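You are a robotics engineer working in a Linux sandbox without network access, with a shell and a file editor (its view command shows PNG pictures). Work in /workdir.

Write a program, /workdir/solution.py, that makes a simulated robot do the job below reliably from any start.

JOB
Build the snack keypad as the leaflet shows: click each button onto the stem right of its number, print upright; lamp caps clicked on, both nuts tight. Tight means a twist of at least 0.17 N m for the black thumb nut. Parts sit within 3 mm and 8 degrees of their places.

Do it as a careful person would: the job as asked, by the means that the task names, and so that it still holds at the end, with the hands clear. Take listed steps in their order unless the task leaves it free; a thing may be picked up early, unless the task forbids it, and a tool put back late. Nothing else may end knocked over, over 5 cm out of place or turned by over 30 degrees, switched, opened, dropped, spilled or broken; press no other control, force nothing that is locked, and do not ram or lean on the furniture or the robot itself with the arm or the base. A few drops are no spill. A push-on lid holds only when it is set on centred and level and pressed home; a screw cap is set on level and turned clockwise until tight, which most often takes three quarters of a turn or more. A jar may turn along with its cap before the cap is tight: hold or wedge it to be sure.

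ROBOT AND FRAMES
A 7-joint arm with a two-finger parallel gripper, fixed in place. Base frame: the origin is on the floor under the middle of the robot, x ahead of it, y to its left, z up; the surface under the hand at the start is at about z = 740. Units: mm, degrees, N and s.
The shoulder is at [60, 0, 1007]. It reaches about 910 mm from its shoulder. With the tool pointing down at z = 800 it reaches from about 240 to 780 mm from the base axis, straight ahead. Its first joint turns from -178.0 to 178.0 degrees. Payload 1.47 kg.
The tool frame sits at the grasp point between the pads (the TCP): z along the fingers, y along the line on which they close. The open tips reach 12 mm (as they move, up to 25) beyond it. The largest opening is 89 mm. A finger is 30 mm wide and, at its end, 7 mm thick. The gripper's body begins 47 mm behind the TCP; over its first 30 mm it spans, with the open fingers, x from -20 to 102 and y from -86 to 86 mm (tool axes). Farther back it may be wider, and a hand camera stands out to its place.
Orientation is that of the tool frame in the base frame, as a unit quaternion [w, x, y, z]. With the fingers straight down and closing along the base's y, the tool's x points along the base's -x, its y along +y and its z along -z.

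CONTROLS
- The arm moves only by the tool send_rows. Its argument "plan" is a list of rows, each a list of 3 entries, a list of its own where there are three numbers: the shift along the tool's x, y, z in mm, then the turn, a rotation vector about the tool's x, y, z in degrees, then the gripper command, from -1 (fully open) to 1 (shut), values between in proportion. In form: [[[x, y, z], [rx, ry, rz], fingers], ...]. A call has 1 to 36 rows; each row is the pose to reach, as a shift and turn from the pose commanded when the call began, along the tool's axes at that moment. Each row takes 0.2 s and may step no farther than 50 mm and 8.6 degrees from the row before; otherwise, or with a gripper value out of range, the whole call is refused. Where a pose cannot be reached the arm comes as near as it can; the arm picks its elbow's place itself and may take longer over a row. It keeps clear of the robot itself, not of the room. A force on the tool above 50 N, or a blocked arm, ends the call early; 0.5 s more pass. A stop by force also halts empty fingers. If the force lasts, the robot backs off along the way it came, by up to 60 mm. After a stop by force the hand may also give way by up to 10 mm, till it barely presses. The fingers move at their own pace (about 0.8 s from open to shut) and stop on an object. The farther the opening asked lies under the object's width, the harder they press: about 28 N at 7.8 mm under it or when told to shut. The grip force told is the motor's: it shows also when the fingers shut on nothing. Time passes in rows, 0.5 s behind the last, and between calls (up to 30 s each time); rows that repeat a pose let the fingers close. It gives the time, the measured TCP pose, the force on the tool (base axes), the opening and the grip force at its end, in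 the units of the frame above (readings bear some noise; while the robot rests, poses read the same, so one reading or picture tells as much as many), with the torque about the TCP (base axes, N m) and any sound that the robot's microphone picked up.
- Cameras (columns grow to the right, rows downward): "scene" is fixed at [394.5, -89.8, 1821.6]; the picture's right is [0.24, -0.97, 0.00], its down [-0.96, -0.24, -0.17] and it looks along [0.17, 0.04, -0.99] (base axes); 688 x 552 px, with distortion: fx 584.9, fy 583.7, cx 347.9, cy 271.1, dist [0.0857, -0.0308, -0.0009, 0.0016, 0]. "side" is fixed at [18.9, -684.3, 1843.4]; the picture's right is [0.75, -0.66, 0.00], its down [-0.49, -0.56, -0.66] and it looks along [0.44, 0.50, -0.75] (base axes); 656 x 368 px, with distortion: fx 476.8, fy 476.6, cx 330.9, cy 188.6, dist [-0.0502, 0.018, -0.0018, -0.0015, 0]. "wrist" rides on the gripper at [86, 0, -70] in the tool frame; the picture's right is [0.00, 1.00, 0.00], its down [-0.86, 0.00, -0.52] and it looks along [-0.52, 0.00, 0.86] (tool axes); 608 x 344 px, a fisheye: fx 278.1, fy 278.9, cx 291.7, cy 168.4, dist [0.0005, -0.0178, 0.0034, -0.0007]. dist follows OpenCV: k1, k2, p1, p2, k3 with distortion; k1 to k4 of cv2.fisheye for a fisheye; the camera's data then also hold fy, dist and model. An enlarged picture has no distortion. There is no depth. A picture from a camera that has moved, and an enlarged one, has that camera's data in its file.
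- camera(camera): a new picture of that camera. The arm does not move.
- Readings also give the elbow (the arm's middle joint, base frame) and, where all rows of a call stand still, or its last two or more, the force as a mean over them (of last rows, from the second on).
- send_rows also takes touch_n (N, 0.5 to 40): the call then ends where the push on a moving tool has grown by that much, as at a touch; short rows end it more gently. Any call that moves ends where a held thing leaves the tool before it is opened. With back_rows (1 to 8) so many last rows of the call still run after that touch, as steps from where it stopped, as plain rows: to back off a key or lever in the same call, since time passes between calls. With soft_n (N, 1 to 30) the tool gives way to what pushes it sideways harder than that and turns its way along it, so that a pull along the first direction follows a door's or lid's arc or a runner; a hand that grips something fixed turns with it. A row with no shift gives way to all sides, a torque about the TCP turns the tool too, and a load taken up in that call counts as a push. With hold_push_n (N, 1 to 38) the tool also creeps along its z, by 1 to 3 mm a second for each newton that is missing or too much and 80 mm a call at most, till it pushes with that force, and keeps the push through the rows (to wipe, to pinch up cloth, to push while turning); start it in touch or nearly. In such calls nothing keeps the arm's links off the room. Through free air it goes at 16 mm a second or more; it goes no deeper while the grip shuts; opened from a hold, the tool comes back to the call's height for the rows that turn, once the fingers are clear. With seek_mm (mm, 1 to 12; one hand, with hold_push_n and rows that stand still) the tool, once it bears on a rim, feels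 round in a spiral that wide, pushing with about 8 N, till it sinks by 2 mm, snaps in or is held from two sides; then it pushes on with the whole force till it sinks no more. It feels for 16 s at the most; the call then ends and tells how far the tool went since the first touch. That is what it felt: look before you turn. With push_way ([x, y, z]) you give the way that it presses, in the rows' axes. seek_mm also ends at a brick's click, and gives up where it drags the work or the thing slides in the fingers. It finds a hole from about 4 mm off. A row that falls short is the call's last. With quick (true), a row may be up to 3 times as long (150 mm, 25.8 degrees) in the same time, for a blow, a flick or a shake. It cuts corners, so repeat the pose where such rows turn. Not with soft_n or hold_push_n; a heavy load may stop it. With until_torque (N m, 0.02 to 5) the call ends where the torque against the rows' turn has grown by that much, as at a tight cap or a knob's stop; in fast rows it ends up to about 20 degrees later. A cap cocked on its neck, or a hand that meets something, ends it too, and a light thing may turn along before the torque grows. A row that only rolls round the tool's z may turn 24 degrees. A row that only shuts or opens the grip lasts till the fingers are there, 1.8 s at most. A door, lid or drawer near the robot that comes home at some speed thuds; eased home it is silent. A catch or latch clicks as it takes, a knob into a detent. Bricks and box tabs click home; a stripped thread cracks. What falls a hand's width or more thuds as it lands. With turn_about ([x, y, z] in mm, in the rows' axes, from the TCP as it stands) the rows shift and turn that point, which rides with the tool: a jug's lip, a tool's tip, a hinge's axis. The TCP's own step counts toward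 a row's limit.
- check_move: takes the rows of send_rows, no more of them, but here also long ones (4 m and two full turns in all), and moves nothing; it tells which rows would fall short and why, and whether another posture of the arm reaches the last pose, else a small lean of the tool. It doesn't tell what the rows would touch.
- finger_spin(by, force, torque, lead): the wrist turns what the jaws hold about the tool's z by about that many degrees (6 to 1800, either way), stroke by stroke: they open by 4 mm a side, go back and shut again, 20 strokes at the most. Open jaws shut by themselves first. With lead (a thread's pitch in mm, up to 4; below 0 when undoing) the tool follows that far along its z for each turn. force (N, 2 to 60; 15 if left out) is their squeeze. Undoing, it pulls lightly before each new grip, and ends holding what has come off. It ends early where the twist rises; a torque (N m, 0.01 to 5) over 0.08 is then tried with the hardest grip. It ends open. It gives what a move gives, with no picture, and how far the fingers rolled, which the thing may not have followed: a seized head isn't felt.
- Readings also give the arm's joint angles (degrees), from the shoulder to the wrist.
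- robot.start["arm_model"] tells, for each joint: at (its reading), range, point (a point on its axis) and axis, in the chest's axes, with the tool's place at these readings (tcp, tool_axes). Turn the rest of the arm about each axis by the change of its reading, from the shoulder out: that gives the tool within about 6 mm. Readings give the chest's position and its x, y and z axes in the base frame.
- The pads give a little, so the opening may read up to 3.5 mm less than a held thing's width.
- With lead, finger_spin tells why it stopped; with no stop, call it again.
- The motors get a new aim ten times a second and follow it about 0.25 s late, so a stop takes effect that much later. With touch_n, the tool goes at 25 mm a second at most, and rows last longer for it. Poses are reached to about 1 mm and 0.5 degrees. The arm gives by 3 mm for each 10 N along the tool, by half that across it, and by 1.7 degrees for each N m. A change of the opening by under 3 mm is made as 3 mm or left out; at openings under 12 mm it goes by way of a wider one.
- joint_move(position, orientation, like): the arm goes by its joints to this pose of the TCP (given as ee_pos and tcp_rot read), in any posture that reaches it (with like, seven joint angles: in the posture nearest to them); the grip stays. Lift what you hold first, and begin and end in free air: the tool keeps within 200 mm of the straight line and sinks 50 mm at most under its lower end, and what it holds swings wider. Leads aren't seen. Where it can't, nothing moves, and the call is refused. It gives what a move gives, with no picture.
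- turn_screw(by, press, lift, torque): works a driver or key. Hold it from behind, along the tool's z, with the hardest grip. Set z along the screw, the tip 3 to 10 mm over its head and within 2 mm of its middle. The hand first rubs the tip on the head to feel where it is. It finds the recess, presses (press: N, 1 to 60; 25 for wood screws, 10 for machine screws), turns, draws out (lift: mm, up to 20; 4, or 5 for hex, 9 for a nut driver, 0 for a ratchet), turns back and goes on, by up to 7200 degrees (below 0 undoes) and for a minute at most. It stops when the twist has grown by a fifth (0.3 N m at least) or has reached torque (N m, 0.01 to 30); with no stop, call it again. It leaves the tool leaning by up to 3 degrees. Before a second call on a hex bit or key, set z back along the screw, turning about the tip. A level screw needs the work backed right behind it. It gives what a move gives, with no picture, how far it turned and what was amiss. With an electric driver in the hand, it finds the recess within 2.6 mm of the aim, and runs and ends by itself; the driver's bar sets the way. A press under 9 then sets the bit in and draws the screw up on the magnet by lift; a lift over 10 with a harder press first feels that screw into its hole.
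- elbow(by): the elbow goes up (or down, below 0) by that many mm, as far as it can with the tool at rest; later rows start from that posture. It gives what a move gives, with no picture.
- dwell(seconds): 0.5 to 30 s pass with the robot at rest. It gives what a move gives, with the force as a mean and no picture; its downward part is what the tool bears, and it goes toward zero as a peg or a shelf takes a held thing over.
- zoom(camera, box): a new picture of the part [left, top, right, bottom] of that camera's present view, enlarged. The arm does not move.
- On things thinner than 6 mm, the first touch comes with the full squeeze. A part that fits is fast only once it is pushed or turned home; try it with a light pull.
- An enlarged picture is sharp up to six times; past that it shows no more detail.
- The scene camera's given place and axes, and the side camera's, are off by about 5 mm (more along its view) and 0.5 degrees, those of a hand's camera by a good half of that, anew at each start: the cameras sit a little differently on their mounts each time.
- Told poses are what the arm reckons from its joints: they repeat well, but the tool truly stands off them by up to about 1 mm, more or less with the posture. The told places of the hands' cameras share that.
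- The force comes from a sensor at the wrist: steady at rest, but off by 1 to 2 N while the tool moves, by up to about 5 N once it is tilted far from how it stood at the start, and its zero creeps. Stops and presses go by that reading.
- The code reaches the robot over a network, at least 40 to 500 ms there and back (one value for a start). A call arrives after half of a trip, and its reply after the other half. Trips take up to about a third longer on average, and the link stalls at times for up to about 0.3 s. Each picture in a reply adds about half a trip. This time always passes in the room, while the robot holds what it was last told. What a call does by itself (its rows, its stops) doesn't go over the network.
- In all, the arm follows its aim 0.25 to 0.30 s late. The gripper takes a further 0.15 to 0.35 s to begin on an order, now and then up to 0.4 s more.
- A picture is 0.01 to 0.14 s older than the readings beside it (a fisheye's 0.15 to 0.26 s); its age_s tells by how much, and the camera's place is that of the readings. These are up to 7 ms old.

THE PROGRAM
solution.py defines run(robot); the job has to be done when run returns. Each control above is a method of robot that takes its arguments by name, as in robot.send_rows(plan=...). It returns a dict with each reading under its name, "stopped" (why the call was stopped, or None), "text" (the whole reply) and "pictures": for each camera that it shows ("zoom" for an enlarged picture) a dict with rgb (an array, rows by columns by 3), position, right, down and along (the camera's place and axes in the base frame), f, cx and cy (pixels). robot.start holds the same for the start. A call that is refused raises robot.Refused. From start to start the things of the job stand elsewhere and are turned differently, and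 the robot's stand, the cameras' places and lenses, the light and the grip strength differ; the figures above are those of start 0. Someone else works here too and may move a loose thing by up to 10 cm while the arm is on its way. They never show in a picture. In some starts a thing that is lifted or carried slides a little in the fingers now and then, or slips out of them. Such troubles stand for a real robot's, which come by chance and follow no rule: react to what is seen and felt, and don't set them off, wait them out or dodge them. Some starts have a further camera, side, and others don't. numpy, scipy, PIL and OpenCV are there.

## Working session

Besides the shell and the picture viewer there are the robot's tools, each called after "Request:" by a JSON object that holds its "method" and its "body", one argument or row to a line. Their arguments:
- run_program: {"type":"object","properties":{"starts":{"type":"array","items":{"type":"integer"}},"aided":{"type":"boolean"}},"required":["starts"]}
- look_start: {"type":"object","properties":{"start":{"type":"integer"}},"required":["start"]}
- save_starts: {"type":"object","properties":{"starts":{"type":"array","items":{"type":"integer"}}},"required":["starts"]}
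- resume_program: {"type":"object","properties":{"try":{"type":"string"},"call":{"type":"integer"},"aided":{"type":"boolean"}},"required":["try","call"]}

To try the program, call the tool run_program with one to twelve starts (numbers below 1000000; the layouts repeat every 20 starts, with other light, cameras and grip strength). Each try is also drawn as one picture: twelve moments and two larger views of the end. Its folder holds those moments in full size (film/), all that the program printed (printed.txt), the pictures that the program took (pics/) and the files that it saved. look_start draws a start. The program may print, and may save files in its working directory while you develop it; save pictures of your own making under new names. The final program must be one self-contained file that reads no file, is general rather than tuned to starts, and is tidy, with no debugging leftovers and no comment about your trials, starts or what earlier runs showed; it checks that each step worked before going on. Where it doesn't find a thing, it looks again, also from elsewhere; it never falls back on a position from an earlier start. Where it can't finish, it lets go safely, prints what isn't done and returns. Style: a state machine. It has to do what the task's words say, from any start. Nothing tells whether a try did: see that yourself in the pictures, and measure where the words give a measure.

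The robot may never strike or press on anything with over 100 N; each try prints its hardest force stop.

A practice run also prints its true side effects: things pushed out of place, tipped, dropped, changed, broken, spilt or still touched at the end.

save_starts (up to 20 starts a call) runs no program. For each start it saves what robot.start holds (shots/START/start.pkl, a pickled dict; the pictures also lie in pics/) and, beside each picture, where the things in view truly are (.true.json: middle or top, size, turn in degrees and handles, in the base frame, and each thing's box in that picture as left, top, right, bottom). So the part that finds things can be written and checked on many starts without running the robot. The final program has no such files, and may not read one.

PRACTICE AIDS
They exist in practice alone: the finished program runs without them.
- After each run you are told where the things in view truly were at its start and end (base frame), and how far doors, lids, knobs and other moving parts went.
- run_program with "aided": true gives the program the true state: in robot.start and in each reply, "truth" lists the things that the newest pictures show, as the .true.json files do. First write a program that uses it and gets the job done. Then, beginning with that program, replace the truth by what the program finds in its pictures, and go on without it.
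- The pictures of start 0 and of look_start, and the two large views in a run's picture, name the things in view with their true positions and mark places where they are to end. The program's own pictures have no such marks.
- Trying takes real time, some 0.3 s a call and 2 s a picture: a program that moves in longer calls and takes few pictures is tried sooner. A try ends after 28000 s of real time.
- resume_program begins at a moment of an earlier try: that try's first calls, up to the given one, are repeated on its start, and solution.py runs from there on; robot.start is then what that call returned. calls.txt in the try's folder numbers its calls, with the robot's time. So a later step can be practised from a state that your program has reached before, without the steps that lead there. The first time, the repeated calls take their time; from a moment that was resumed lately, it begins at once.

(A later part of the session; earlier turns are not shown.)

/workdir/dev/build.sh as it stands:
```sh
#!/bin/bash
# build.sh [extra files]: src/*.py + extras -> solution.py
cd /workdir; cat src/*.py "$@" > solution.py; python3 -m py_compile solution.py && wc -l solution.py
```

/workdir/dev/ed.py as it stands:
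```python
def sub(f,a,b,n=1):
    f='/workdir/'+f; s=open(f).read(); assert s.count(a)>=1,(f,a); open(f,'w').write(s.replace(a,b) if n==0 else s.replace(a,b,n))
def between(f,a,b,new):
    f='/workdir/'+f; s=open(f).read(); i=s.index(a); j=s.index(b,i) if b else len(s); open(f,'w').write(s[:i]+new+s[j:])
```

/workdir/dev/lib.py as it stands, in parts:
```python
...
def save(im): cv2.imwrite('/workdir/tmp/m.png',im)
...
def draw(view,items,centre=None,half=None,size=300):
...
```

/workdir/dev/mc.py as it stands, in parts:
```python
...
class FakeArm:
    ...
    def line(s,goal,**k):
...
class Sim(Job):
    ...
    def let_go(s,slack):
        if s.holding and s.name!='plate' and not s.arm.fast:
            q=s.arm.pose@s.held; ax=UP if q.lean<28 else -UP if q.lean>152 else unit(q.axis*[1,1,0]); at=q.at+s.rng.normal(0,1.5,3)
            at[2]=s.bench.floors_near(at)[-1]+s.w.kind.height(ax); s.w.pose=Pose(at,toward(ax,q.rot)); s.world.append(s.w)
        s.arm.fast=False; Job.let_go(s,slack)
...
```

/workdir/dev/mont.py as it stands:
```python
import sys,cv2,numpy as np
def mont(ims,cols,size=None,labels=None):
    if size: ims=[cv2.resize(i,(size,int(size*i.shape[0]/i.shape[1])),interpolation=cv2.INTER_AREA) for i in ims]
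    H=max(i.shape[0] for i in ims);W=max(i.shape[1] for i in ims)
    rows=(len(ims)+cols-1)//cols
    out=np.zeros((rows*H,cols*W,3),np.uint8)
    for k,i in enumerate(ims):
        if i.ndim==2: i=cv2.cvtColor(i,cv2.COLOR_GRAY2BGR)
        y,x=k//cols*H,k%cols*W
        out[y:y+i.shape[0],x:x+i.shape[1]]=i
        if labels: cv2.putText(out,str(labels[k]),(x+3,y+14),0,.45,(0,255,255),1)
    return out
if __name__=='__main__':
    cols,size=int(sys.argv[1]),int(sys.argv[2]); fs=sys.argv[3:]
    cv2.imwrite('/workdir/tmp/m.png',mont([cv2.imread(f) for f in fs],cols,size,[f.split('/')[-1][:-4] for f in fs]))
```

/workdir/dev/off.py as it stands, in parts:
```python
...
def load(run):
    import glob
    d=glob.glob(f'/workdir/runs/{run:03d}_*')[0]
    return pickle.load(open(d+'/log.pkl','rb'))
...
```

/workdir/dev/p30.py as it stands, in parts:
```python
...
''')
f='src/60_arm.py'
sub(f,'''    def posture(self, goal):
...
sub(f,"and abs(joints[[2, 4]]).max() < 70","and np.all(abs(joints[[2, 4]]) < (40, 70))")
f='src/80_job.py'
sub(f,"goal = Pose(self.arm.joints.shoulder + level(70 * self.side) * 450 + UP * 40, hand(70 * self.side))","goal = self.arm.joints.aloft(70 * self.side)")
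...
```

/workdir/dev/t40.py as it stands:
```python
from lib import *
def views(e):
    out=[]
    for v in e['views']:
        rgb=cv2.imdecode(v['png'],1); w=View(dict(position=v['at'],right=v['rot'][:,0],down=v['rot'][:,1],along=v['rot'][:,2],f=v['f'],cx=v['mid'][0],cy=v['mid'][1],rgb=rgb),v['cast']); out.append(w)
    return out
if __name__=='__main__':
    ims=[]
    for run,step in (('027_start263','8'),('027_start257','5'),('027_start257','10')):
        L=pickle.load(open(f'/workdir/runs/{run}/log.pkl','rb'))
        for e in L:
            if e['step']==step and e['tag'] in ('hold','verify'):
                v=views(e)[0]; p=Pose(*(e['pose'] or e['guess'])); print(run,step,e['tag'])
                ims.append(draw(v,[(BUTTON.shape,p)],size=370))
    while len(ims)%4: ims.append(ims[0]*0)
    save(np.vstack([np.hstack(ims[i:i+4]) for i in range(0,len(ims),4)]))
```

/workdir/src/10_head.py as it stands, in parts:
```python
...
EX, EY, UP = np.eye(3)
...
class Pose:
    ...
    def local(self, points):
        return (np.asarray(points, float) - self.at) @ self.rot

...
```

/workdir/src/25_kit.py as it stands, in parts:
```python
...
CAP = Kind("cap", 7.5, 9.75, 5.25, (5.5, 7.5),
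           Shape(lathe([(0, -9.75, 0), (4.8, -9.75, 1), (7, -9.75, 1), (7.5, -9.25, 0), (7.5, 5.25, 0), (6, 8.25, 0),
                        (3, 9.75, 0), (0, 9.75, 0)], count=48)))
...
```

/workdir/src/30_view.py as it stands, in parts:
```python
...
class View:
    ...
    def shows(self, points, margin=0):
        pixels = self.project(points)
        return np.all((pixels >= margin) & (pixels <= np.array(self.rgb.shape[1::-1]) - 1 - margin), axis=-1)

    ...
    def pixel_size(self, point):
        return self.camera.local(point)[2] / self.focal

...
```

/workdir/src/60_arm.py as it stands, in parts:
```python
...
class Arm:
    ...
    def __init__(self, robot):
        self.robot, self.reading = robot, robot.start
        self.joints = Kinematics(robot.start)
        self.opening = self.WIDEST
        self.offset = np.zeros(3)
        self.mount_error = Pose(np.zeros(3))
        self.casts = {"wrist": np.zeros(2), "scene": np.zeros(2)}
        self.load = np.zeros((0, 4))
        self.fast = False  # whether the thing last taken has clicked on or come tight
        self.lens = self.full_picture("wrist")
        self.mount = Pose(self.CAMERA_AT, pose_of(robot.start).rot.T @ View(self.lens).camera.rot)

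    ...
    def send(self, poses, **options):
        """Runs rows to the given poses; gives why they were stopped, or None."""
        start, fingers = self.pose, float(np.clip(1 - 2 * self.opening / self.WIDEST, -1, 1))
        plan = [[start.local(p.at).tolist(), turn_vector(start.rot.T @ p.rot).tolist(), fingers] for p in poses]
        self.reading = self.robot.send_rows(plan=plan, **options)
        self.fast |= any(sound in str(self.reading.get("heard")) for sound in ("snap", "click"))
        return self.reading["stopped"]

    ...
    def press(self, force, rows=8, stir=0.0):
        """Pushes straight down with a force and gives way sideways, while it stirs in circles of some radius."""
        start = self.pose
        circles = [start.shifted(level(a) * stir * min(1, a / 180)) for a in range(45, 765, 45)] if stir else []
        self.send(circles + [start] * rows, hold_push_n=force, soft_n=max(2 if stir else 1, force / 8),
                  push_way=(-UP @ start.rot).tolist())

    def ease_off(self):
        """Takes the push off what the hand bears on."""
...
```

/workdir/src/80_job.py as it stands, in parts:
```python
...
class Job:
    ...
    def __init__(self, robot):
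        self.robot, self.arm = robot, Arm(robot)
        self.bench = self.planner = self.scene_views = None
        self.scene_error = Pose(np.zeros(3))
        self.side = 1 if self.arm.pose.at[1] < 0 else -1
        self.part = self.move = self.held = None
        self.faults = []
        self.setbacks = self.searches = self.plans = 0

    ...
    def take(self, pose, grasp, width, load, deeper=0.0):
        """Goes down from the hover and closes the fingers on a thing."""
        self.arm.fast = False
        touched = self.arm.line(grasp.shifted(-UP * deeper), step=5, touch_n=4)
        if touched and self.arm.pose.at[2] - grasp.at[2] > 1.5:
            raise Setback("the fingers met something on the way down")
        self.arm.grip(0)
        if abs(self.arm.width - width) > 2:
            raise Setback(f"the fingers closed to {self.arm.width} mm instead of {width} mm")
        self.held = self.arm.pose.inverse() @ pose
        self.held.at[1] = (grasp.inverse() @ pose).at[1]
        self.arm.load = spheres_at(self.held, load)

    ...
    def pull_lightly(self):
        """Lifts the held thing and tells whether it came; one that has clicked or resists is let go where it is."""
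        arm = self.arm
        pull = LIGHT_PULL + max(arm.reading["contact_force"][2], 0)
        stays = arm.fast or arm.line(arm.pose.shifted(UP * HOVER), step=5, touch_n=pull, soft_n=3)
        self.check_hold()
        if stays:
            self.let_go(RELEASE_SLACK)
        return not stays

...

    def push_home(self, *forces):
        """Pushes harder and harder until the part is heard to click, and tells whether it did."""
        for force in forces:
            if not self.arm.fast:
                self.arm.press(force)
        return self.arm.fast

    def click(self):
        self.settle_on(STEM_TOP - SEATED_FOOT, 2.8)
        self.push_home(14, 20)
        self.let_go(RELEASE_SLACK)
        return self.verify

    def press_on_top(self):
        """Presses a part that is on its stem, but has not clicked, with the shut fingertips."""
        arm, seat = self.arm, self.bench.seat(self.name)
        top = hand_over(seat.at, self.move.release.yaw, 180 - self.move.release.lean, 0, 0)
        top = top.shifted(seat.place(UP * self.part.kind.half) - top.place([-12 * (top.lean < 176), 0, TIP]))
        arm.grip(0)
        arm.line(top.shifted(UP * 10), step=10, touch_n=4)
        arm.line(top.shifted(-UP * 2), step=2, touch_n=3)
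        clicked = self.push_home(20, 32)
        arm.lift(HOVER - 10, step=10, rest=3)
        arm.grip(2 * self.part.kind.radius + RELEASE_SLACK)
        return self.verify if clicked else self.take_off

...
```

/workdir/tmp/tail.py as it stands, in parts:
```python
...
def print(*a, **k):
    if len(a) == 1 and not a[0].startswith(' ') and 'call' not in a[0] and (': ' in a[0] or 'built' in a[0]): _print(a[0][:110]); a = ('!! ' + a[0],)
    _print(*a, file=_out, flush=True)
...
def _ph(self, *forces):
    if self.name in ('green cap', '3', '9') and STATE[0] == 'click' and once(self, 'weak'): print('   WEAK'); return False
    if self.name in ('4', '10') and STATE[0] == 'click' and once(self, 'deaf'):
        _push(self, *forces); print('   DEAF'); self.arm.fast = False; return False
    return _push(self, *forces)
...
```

```bash
cd /workdir && grep -B12 -A6 "closed to 0.0" runs/028_start263/dbg.txt | cut -c1-200; echo; awk '/^find_plate/{f=1} f{print; n++} n>48{exit}' runs/028_start263/dbg.txt | cut -c1-200;  echo; awk '/^lay_plate/{f=1} f{print; n++} n>28{exit}' runs/028_start285/dbg.txt | cut -c1-200
```

```text
     488 send_rows {'hold_push_n': 14, 'soft_n': 1.75} [593.8, -112.8, 808.4] F [-1.8, 0.7, 14.4] T [0.01, 0.05, -0.03] w 21.6  snap 
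     489 send_rows {'hold_push_n': 2, 'soft_n': 1} [593.8, -112.8, 808.4] F [-0.4, -0.2, 5.0] T [0.07, 0.03, -0.01] w 21.6   
     490 send_rows {} [593.9, -112.8, 808.4] F [0.1, 0.0, 0.0] T [0.01, 0.02, 0.0] w 26.9   
     491 send_rows {} [592.5, -112.6, 850.7] F [0.2, 0.1, -0.1] T [0.02, 0.02, -0.01] w 26.9   
verify [['5']] call 491 t=947
   fit verify button [-0.01  0.02 -0.36] [ 0.14  0.28 -0.  ] score 0.66 agree 0.95
   REPORT [0.07 0.16 0.64] 5 yaw -1.5
step_done [['5']] call 492 t=947
plan [['6']] call 492 t=947
   move white fits [ 578.3 -344.9  781.9] lean180.0 yaw-21 ax121 -> [ 594.8 -150.5  808.6] lean180.0 yaw-36 ax30 cpu 0.2
pick [['6']] call 492 t=947
   seen [-0.29  0.12  0.  ] m 0.94
!! 6: the fingers closed to 0.0 mm instead of 22 mm
recover [['6']] call 500 t=961
examine [['6']] call 502 t=965
examine [['6']] call 505 t=968
   locate white button 6 [ 642.3 -388.9  758.1] lean0.0 yaw21 ax-47 [0.93 0.87]
plan [['6']] call 512 t=979
   move white fits [ 642.3 -388.9  781.9] lean180.0 yaw-15 ax133 -> [ 594.8 -150.5  808.6] lean180.0 yaw-36 ax30 cpu 0.3

find_plate [['plate']] call 1039 t=1990
   plate find_plate [656.6 115.6 767.3] lean0.0 yaw-0 ax-167 m 0.90 [ 45.69 285.38 -15.85]
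lift_plate [['plate']] call 1045 t=1998
   plate lift_plate [656.7 115.6 766.6] lean0.4 yaw-0 ax-179 m 0.87 [ 45.71 285.34 -16.47]
     1053 send_rows {'touch_n': 6.0} [707.4, 106.7, 825.2] F [-0.1, -0.1, -0.7] T [0.05, -0.02, 0.02] w 41.6 stopped in row 6: the held thing left the tool; the commanded pose is now the measured one 
!! plate: a move was stopped: stopped in row 6: the held thing left the tool; the commanded pose is now the measured one
recover [['plate']] call 1053 t=2014
!! plate: it slipped out of the fingers
recover [['plate']] call 1054 t=2016
search [['plate']] call 1056 t=2021
   parts [('black', 744, -141), ('black', 444, -141)] plate [659.1 115.4 765.6] lean0.0 yaw-0 ax-139 clutter [[643.0, 414.0, 811.0, 66.0, 161.0, 5.0, -2.0], [616.0, -713.0, 811.0, 41.0, 104.0, 5.0, -2
find_plate [['plate']] call 1062 t=2025
   plate find_plate [657.6 114.8 767.1] lean0.1 yaw-0 ax-175 m 0.90 [ 46.63 284.57 -15.97]
lift_plate [['plate']] call 1068 t=2040
   plate lift_plate [657.3 115.  766.7] lean0.4 yaw-0 ax-173 m 0.88 [ 46.35 284.8  -16.41]
lay_plate [['plate']] call 1076 t=2057
     1077 joint_move {} [661.3, -177.6, 859.6] F [-0.2, -0.5, -1.7] T [0.11, -0.07, 0.04] w 52.1   
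   plate lay_plate [ 611.8 -169.2  828.5] lean0.4 yaw0 ax-19 m 0.80 [ 1.23  0.52 45.35]
     1081 send_rows {} [659.6, -179.6, 858.7] F [-0.1, -0.2, -1.8] T [0.05, -0.06, 0.03] w 52.1   
     1082 send_rows {'touch_n': 4} [660.0, -177.3, 840.0] F [0.0, -0.1, -1.3] T [0.06, -0.03, 0.02] w 52.1   
     1083 send_rows {'touch_n': 4} [659.8, -178.3, 836.4] F [-0.3, -0.4, -1.6] T [0.08, -0.07, 0.05] w 52.1   
     1084 send_rows {'touch_n': 4} [660.2, -178.3, 832.6] F [-0.1, -0.1, -1.7] T [0.04, -0.06, 0.03] w 52.1   
     1085 send_rows {'touch_n': 2} [659.7, -178.3, 815.3] F [0.3, -0.1, -0.6] T [0.07, -0.06, -0.03] w 52.1 stopped in row 11: the force on the tool changed by as much as was asked; the commanded po  
     1086 send_rows {} [659.7, -178.4, 815.3] F [0.0, -0.6, -0.3] T [0.12, 0.02, 0.03] w 56.5   
     1087 send_rows {} [659.6, -177.8, 860.3] F [0.0, -0.2, -0.1] T [0.07, 0.03, 0.03] w 56.5   
find_plate [['plate']] call 1087 t=2076
   plate find_plate [ 609.9 -169.9  784.7] lean0.4 yaw-0 ax156 m 0.79 [-0.66 -0.24  1.53]
step_done [['plate']] call 1093 t=2084
examine [['left nut']] call 1093 t=2084
   locate black nut None [ 443.8 -141.   749.2] lean0.0 yaw0 ax-94 [0.88 0.83]
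plan [['left nut']] call 1100 t=2095
   move black fits [ 443.8 -141.   769.9] lean180.0 yaw-18 ax86 -> [602.7 -68.7 812.4] lean180.0 yaw-6 ax30 cpu 0.4
pick [['left nut']] call 1100 t=2095
   seen [-0.14  0.35 -0.  ] m 0.74
   held [ 0.3 -0.  20.9] lean179.7 yaw-18 ax81 w 23.9 q [-18.   4.  -2. 141.  -0.  35.  -2.]
!! left nut: DROP
recover [['left nut']] call 1113 t=2119
search [['left nut']] call 1115 t=2123
   parts [('black', 745, -141), ('black', 466, -150)] plate [ 609.9 -169.9  784.7] lean0.4 yaw-0 ax156 clutter [[660.0, 414.0, 811.0, 66.0, 143.0, 5.0, -2.0], [616.0, -713.0, 811.0, 41.0, 104.0, 5.0, 
examine [['left nut']] call 1121 t=2128
   locate black nut None [ 464.7 -150.   749.2] lean0.0 yaw-0 ax-152 [0.79 0.71]
   fit note_mat_edge mat [-0.81  0.   -0.  ] [-0. -0. -0.] score 0.82 None
plan [['left nut']] call 1128 t=2142
   move black restage [ 454.7 -150.   769.9] lean180.0 yaw180 ax0 -> [ 436.8 -152.3  769.9] lean180.0 yaw-22 ax0 cpu 0.7
pick [['left nut']] call 1128 t=2142
   seen [0.77 0.31 0.  ] m 0.64
   held [-10.2  -0.   21. ] lean179.8 yaw-180 ax135 w 23.5 q [-19.   6.  -2. 138.   1.  36. 158.]
set_down [['left nut']] call 1136 t=2161
     1141 send_rows {'touch_n': 1.5} [436.0, -153.0, 769.8] F [0.0, -0.5, -0.2] T [0.09, 0.04, 0.0] w 23.5 stopped in row 5: the force on the tool changed by as much as was asked; the commanded pos  

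lay_plate [['plate']] call 740 t=1238
     741 joint_move {} [657.0, -77.3, 857.7] F [0.9, -0.7, -1.7] T [0.07, 0.05, 0.07] w 52.1   
   plate lay_plate [608.  -68.8 827.6] lean0.2 yaw-0 ax179 m 0.79 [ 0.58 -0.03 44.87]
     745 send_rows {} [656.8, -77.2, 857.7] F [0.6, -0.7, -1.1] T [0.1, 0.03, 0.07] w 52.1   
     746 send_rows {'touch_n': 4} [657.4, -77.6, 838.4] F [0.7, -0.4, -1.1] T [0.04, 0.04, 0.06] w 52.1   
     747 send_rows {'touch_n': 4} [657.7, -77.6, 834.9] F [0.4, -0.4, -0.8] T [0.05, 0.0, 0.05] w 52.1   
     748 send_rows {'touch_n': 4} [657.2, -77.3, 831.2] F [0.8, -0.7, -1.2] T [0.09, 0.06, 0.08] w 52.1   
     749 send_rows {'touch_n': 2} [657.5, -77.4, 831.1] F [0.6, -0.7, -1.0] T [0.12, 0.02, 0.06] w 52.1 stopped in row 3: the force on the tool changed by as much as was asked; the commanded pos  
     750 send_rows {'hold_push_n': 4, 'soft_n': 1} [657.2, -77.9, 827.8] F [0.1, -2.9, 2.8] T [0.02, 0.13, 0.09] w 52.1   
     751 send_rows {'hold_push_n': 4, 'soft_n': 2} [657.3, -78.4, 827.5] F [1.8, -3.3, 1.8] T [0.07, 0.11, 0.09] w 52.1   
     752 send_rows {'hold_push_n': 4, 'soft_n': 2} [658.1, -79.8, 823.5] F [3.1, -1.9, 1.1] T [0.2, 0.1, -0.03] w 52.1   
!! plate: it did not go down to its seat
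recover [['plate']] call 752 t=1260
lay_plate [['plate']] call 753 t=1263
     754 joint_move {} [657.7, -77.4, 858.0] F [0.7, -1.1, -1.0] T [0.14, 0.04, 0.1] w 52.1   
   plate lay_plate [607.9 -68.8 827.8] lean0.3 yaw-0 ax-49 m 0.79 [ 0.44  0.03 45.07]
     758 send_rows {} [657.3, -77.3, 858.4] F [1.1, -1.3, -0.7] T [0.17, 0.11, 0.1] w 52.1   
     759 send_rows {'touch_n': 4} [656.8, -76.8, 837.7] F [0.9, -0.9, -0.9] T [0.12, 0.08, 0.09] w 52.1   
     760 send_rows {'touch_n': 4} [658.0, -77.2, 835.3] F [0.8, -0.8, -1.1] T [0.1, 0.05, 0.08] w 52.1   
     761 send_rows {'touch_n': 4} [657.3, -77.0, 831.3] F [0.9, -0.6, -1.0] T [0.07, 0.07, 0.08] w 52.1   
     762 send_rows {'touch_n': 2} [657.4, -77.7, 828.6] F [1.7, -1.2, -0.4] T [0.2, 0.02, -0.03] w 52.1 stopped in row 4: the force on the tool changed by as much as was asked; the commanded pos  
     763 send_rows {'hold_push_n': 4, 'soft_n': 1} [658.3, -78.7, 824.5] F [2.2, -2.2, -0.8] T [0.09, -0.02, -0.06] w 52.1   
     764 send_rows {'hold_push_n': 4, 'soft_n': 2} [658.4, -78.5, 814.3] F [-1.5, -1.1, 4.0] T [0.41, -0.09, 0.21] w 52.1   
     765 send_rows {} [658.3, -78.2, 813.1] F [0.7, -0.8, 0.2] T [0.1, 0.1, 0.08] w 56.3   
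     766 send_rows {} [658.3, -78.2, 858.5] F [0.9, -0.9, -0.1] T [0.13, 0.11, 0.09] w 56.3   
find_plate [['plate']] call 766 t=1283
   plate find_plate [607.8 -69.1 784.1] lean0.1 yaw-0 ax-122 m 0.81 [ 0.4  -0.25  1.4 ]
step_done [['plate']] call 772 t=1290
examine [['left nut']] call 772 t=1290
```

```bash
cd /workdir/dev && grep -n -E "heard|snap|click |thud|crack|pop" ../runs/028_start290/dbg.txt | grep -v "^[0-9]*:click" | awk '{print $2,$3,$4,$5,$NF}' | tr '\n' ';' ; echo; cat > t46.py <<'EOF'
from lib import *
from t40 import views
L=pickle.load(open(f'/workdir/runs/028_start290/log.pkl','rb'))
ims=[]
e=[e for e in L if e['tag']=='verify' and e['step']=='green cap'][0]
p=Pose(*e['pose']); print(p.at, [Pose(*e['pose']).at for e in L if e['tag']=='verify' and e['step']=='red cap'])
for e in L:
    for v in views(e):
        if e['step'] not in ('red cap',) and v.shows(p.at,10) and v.camera.local(p.at)[2]>50 and v.pixel_size(p.at)<.5:
            im=draw(v,[(CAP.shape,p)],p.at,22,size=245); cv2.putText(im,e['step']+' '+e['tag'],(2,14),0,.5,(0,255,255)); ims.append(im)
print(len(ims)); ims=ims[:24]
while len(ims)%6: ims.append(ims[0]*0)
save(np.vstack([np.hstack(ims[i:i+6]) for i in range(0,len(ims),6)]))
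EOF
python3 t46.py
```

```text
93 send_rows {'hold_push_n': 14, snap;151 send_rows {} [663.9, snap;171 send_rows {'hold_push_n': 14, snap;211 send_rows {'hold_push_n': 14, snap;284 send_rows {'hold_push_n': 20, snap;310 send_rows {'hold_push_n': 20, snap;332 send_rows {'hold_push_n': 14, snap;388 send_rows {'hold_push_n': 14, snap;422 send_rows {'hold_push_n': 14, snap;469 send_rows {'hold_push_n': 14, snap;498 send_rows {'hold_push_n': 14, snap;554 send_rows {'hold_push_n': 20, snap;574 send_rows {'hold_push_n': 14, snap;609 send_rows {'hold_push_n': 14, snap;631 send_rows {'hold_push_n': 14, snap;
[665.53 -35.09 786.04] [array([665.53,  -5.02, 784.84])]
4
```

View /workdir/tmp/m.png

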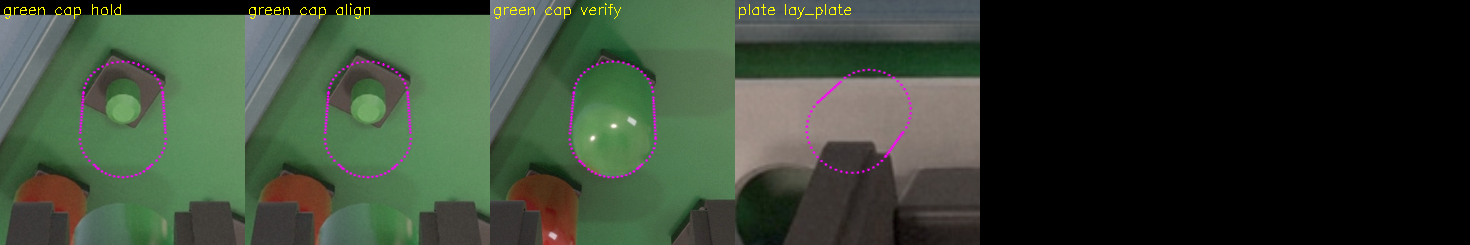

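```bash
cd /workdir && cat > solution.py <<'EOF'
import numpy as np
def run(robot):
    def f(w): return 1-2*w/88.8
    def go(dz,w,n=3,**k):
        r=robot.send_rows(plan=[[[0,0,dz*min(1,(i+1)/max(n-1,1))],[0,0,0],f(w)] for i in range(n)],**k)
        print(dz,w,k,r['ee_pos'],r['contact_force'],r['grip_width'],r.get('heard'),(r['stopped'] or '')[:50]); return r
    def truth():
        r=robot.camera(camera='scene'); t=r['truth']; t=t.get('things',t) if isinstance(t,dict) else t
        print('   ',[(x['name'],x['centre'],x.get('tilt')) for x in t if 'cap' in x['name']])
    print(robot.start['ee_pos'],robot.start['contact_force'])
    go(0,19.8); go(-45,19.8,8); truth()
    go(43,19.8,10); go(0,0); go(-10,0,6,touch_n=8,soft_n=3); go(0,19.8); go(-45,19.8,8); truth()
    go(43,19.8,10); go(0,0); go(0,0,8,hold_push_n=14,soft_n=2); go(0,0,5,hold_push_n=2,soft_n=1); go(0,19.8); go(-45,19.8,8); truth()
    go(45,19.8,10); go(0,0); go(-10,0,6,touch_n=8,soft_n=3); go(0,19.8); go(-45,19.8,8); truth()
EOF
```

```text
(no output)
```

Request:
{"method": "resume_program", "body": {
  "try": "028_start290",
  "call": 150,
  "aided": true
}}

```text
start 290: the program ran to its end; ended at 308 s after 22 calls; force stops 0; side effects: none; picture: runs/029_start290/film.png
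truly, at the start (base frame, mm): face plate middle [655.0, 215.0, 772.0], turned -90.0 degrees; number button middle [630.0, -305.0, 757.0], turned -28.0 degrees; number button middle [610.0, -464.0, 757.0], turned -130.0 degrees; number button middle [392.0, -278.0, 749.0], turned 9.0 degrees; number button middle [423.0, -362.0, 749.0], turned -27.0 degrees; number button middle [519.0, -351.0, 757.0], turned -99.0 degrees; number button middle [577.0, -245.0, 757.0], turned -75.0 degrees; number button middle [576.0, -346.0, 757.0], turned -99.0 degrees; number button middle [578.0, -400.0, 757.0], turned -108.0 degrees; number button middle [421.0, -158.0, 749.0], turned 70.0 degrees; number button middle [630.0, -351.0, 757.0], turned -93.0 degrees; number button middle [578.0, -299.0, 757.0], turned -75.0 degrees; number button middle [633.0, -242.0, 757.0], turned -103.0 degrees; cancel button middle [525.0, 100.0, 757.0], turned -99.0 degrees; red lamp cap middle [494.0, 208.0, 755.0], turned -106.0 degrees; green lamp cap middle [482.0, 71.0, 755.0], turned -15.0 degrees
truly, at the end (base frame, mm): face plate middle [655.0, 215.0, 772.0], turned -90.0 degrees; number button middle [630.0, -305.0, 757.0], turned -28.0 degrees; number button middle [610.0, -464.0, 757.0], turned -130.0 degrees; number button middle [392.0, -278.0, 749.0], turned 9.0 degrees; number button middle [423.0, -362.0, 749.0], turned -27.0 degrees; number button middle [519.0, -351.0, 757.0], turned -99.0 degrees; number button middle [577.0, -245.0, 757.0], turned -75.0 degrees; number button middle [576.0, -346.0, 757.0], turned -99.0 degrees; number button middle [578.0, -400.0, 757.0], turned -108.0 degrees; number button middle [421.0, -158.0, 749.0], turned 70.0 degrees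; number button middle [630.0, -351.0, 757.0], turned -93.0 degrees; number button middle [578.0, -299.0, 757.0], turned -75.0 degrees; number button middle [633.0, -242.0, 757.0], turned -103.0 degrees; cancel button middle [525.0, 100.0, 757.0], turned -99.0 degrees; red lamp cap middle [665.0, -4.0, 784.0], turned 79.0 degrees; green lamp cap middle [665.0, -34.0, 784.0], turned -134.0 degrees
[664.8, -33.8, 808.9] [-0.3, 0.1, 0.0]
0 19.8 {} [664.8, -33.8, 808.9] [-0.2, 0.1, -0.1] 19.6 None 
-45 19.8 {} [663.9, -34.8, 850.4] [-0.1, 0.1, -0.2] 19.6 None 
    [('red lamp cap', [665.0, -4.0, 784.0], 0), ('green lamp cap', [665.0, -34.0, 786.0], 0)]
43 19.8 {} [663.3, -34.5, 807.2] [-0.2, 0.1, -0.1] 19.6 None 
0 0 {} [664.1, -33.9, 808.1] [2.1, 1.2, 0.4] 15.2 None 
-10 0 {'touch_n': 8, 'soft_n': 3} [664.0, -34.3, 817.2] [-0.4, 0.0, -0.3] 15.2 None 
0 19.8 {} [663.6, -34.5, 817.8] [-0.3, 0.1, -0.2] 19.6 None 
-45 19.8 {} [664.0, -34.2, 863.3] [-0.1, 0.1, -0.1] 19.6 None 
    [('red lamp cap', [665.0, -4.0, 784.0], 0), ('green lamp cap', [665.0, -34.0, 786.0], 0)]
43 19.8 {} [663.9, -34.3, 819.2] [-0.3, 0.2, -0.3] 19.6 None 
0 0 {} [663.9, -34.3, 819.7] [-0.4, 0.1, 0.8] 0.0 None 
0 0 {'hold_push_n': 14, 'soft_n': 2} [664.1, -34.4, 818.5] [-2.7, -0.2, 13.1] 0.0 snap 
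0 0 {'hold_push_n': 2, 'soft_n': 1} [662.7, -34.5, 818.6] [0.4, 0.0, 2.8] 0.0 None 
0 19.8 {} [662.5, -34.5, 816.5] [-0.4, 0.0, -0.2] 20.0 None 
-45 19.8 {} [662.2, -34.7, 861.6] [-0.3, -0.1, -0.5] 20.0 None 
    [('red lamp cap', [665.0, -4.0, 784.0], 0), ('green lamp cap', [665.0, -34.0, 784.0], 0)]
45 19.8 {} [662.3, -34.4, 816.3] [-0.2, 0.2, -0.3] 20.0 None 
0 0 {} [663.5, -33.8, 818.8] [0.6, 0.8, 2.6] 0.0 None 
-10 0 {'touch_n': 8, 'soft_n': 3} [661.7, -34.1, 818.7] [-0.5, 0.0, -0.1] 0.0 None stopped in row 3: the held thing left the tool; th
0 19.8 {} [661.7, -34.1, 818.7] [-0.5, -0.1, -0.2] 20.0 None 
-45 19.8 {} [661.6, -34.3, 863.8] [-0.5, 0.1, -0.3] 20.0 None 
    [('red lamp cap', [665.0, -4.0, 784.0], 0), ('green lamp cap', [665.0, -34.0, 784.0], 0)]
```

```bash
cd /workdir && cat > tmp/p.py <<'EOF'
import sys; sys.path.insert(0,'/workdir/dev')
from ed import *
J='src/80_job.py'; A='src/60_arm.py'
sub(A,'''        self.fast = False  # whether the thing last taken has clicked on or come tight
''','')
sub(A,'''        self.fast |= any(sound in str(self.reading.get("heard")) for sound in ("snap", "click"))
''','')
sub(A,'''        """Pushes straight down with a force and gives way sideways, while it stirs in circles of some radius."""
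''','''        """Pushes straight down with a force and gives way sideways, while it stirs in circles of some radius.

        Tells whether something was heard to click.
        """
''')
sub(A,'''                  push_way=(-UP @ start.rot).tolist())
''','''                  push_way=(-UP @ start.rot).tolist())
        return any(sound in str(self.reading.get("heard")) for sound in ("snap", "click"))
''')
sub(J,'''        self.faults = []
''','''        self.fast = False  # whether the part last taken has clicked on or come tight
        self.faults = []
''')
sub(J,'''; one that has clicked or resists is let go where it is''','''; one that resists is let go where it is''')
sub(J,'''        stays = arm.fast or arm.line(''','''        resists = arm.line(''')
sub(J,'''        if stays:
''','''        if resists:
''')
sub(J,'return not stays','return not resists')
between(J,'    def push_home','    def click','')
sub(J,'''        self.push_home(14, 20)
''','''        self.fast = self.arm.press(14) or self.arm.press(20)
''')
sub(J,'''        clicked = self.push_home(20, 32)
''','''        self.fast = arm.press(20) or arm.press(32)
''')
sub(J,'return self.verify if clicked else self.take_off','return self.verify if self.fast else self.take_off')
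sub(J,'self.arm.fast','self.fast',0)
sub(J,'arm.fast','self.fast',0)
sub('dev/mc.py','s.arm.fast','s.fast',0)
EOF
python3 tmp/p.py; grep -n "fast" src/*.py; bash dev/build.sh dev/debug.py
```

```text
src/80_job.py:21:        self.fast = False  # whether the part last taken has clicked on or come tight
src/80_job.py:70:        self.fast = False
src/80_job.py:339:        self.fast = self.arm.press(14) or self.arm.press(20)
src/80_job.py:351:        self.fast = arm.press(20) or arm.press(32)
src/80_job.py:354:        return self.verify if self.fast else self.take_off
src/80_job.py:362:            if not self.fast and self.over_release() > -2:
src/80_job.py:363:                self.fast = "torque asked" in arm.spin(800, TIGHT)
src/80_job.py:364:        if self.fast:
src/80_job.py:379:        if kind is NUT and not (right and self.fast):
src/80_job.py:381:        if not self.fast:
src/80_job.py:388:        """Takes a part that is not right off its post again, unless it proves to be fast."""
src/80_job.py:397:        self.fast = True
1901 solution.py
```

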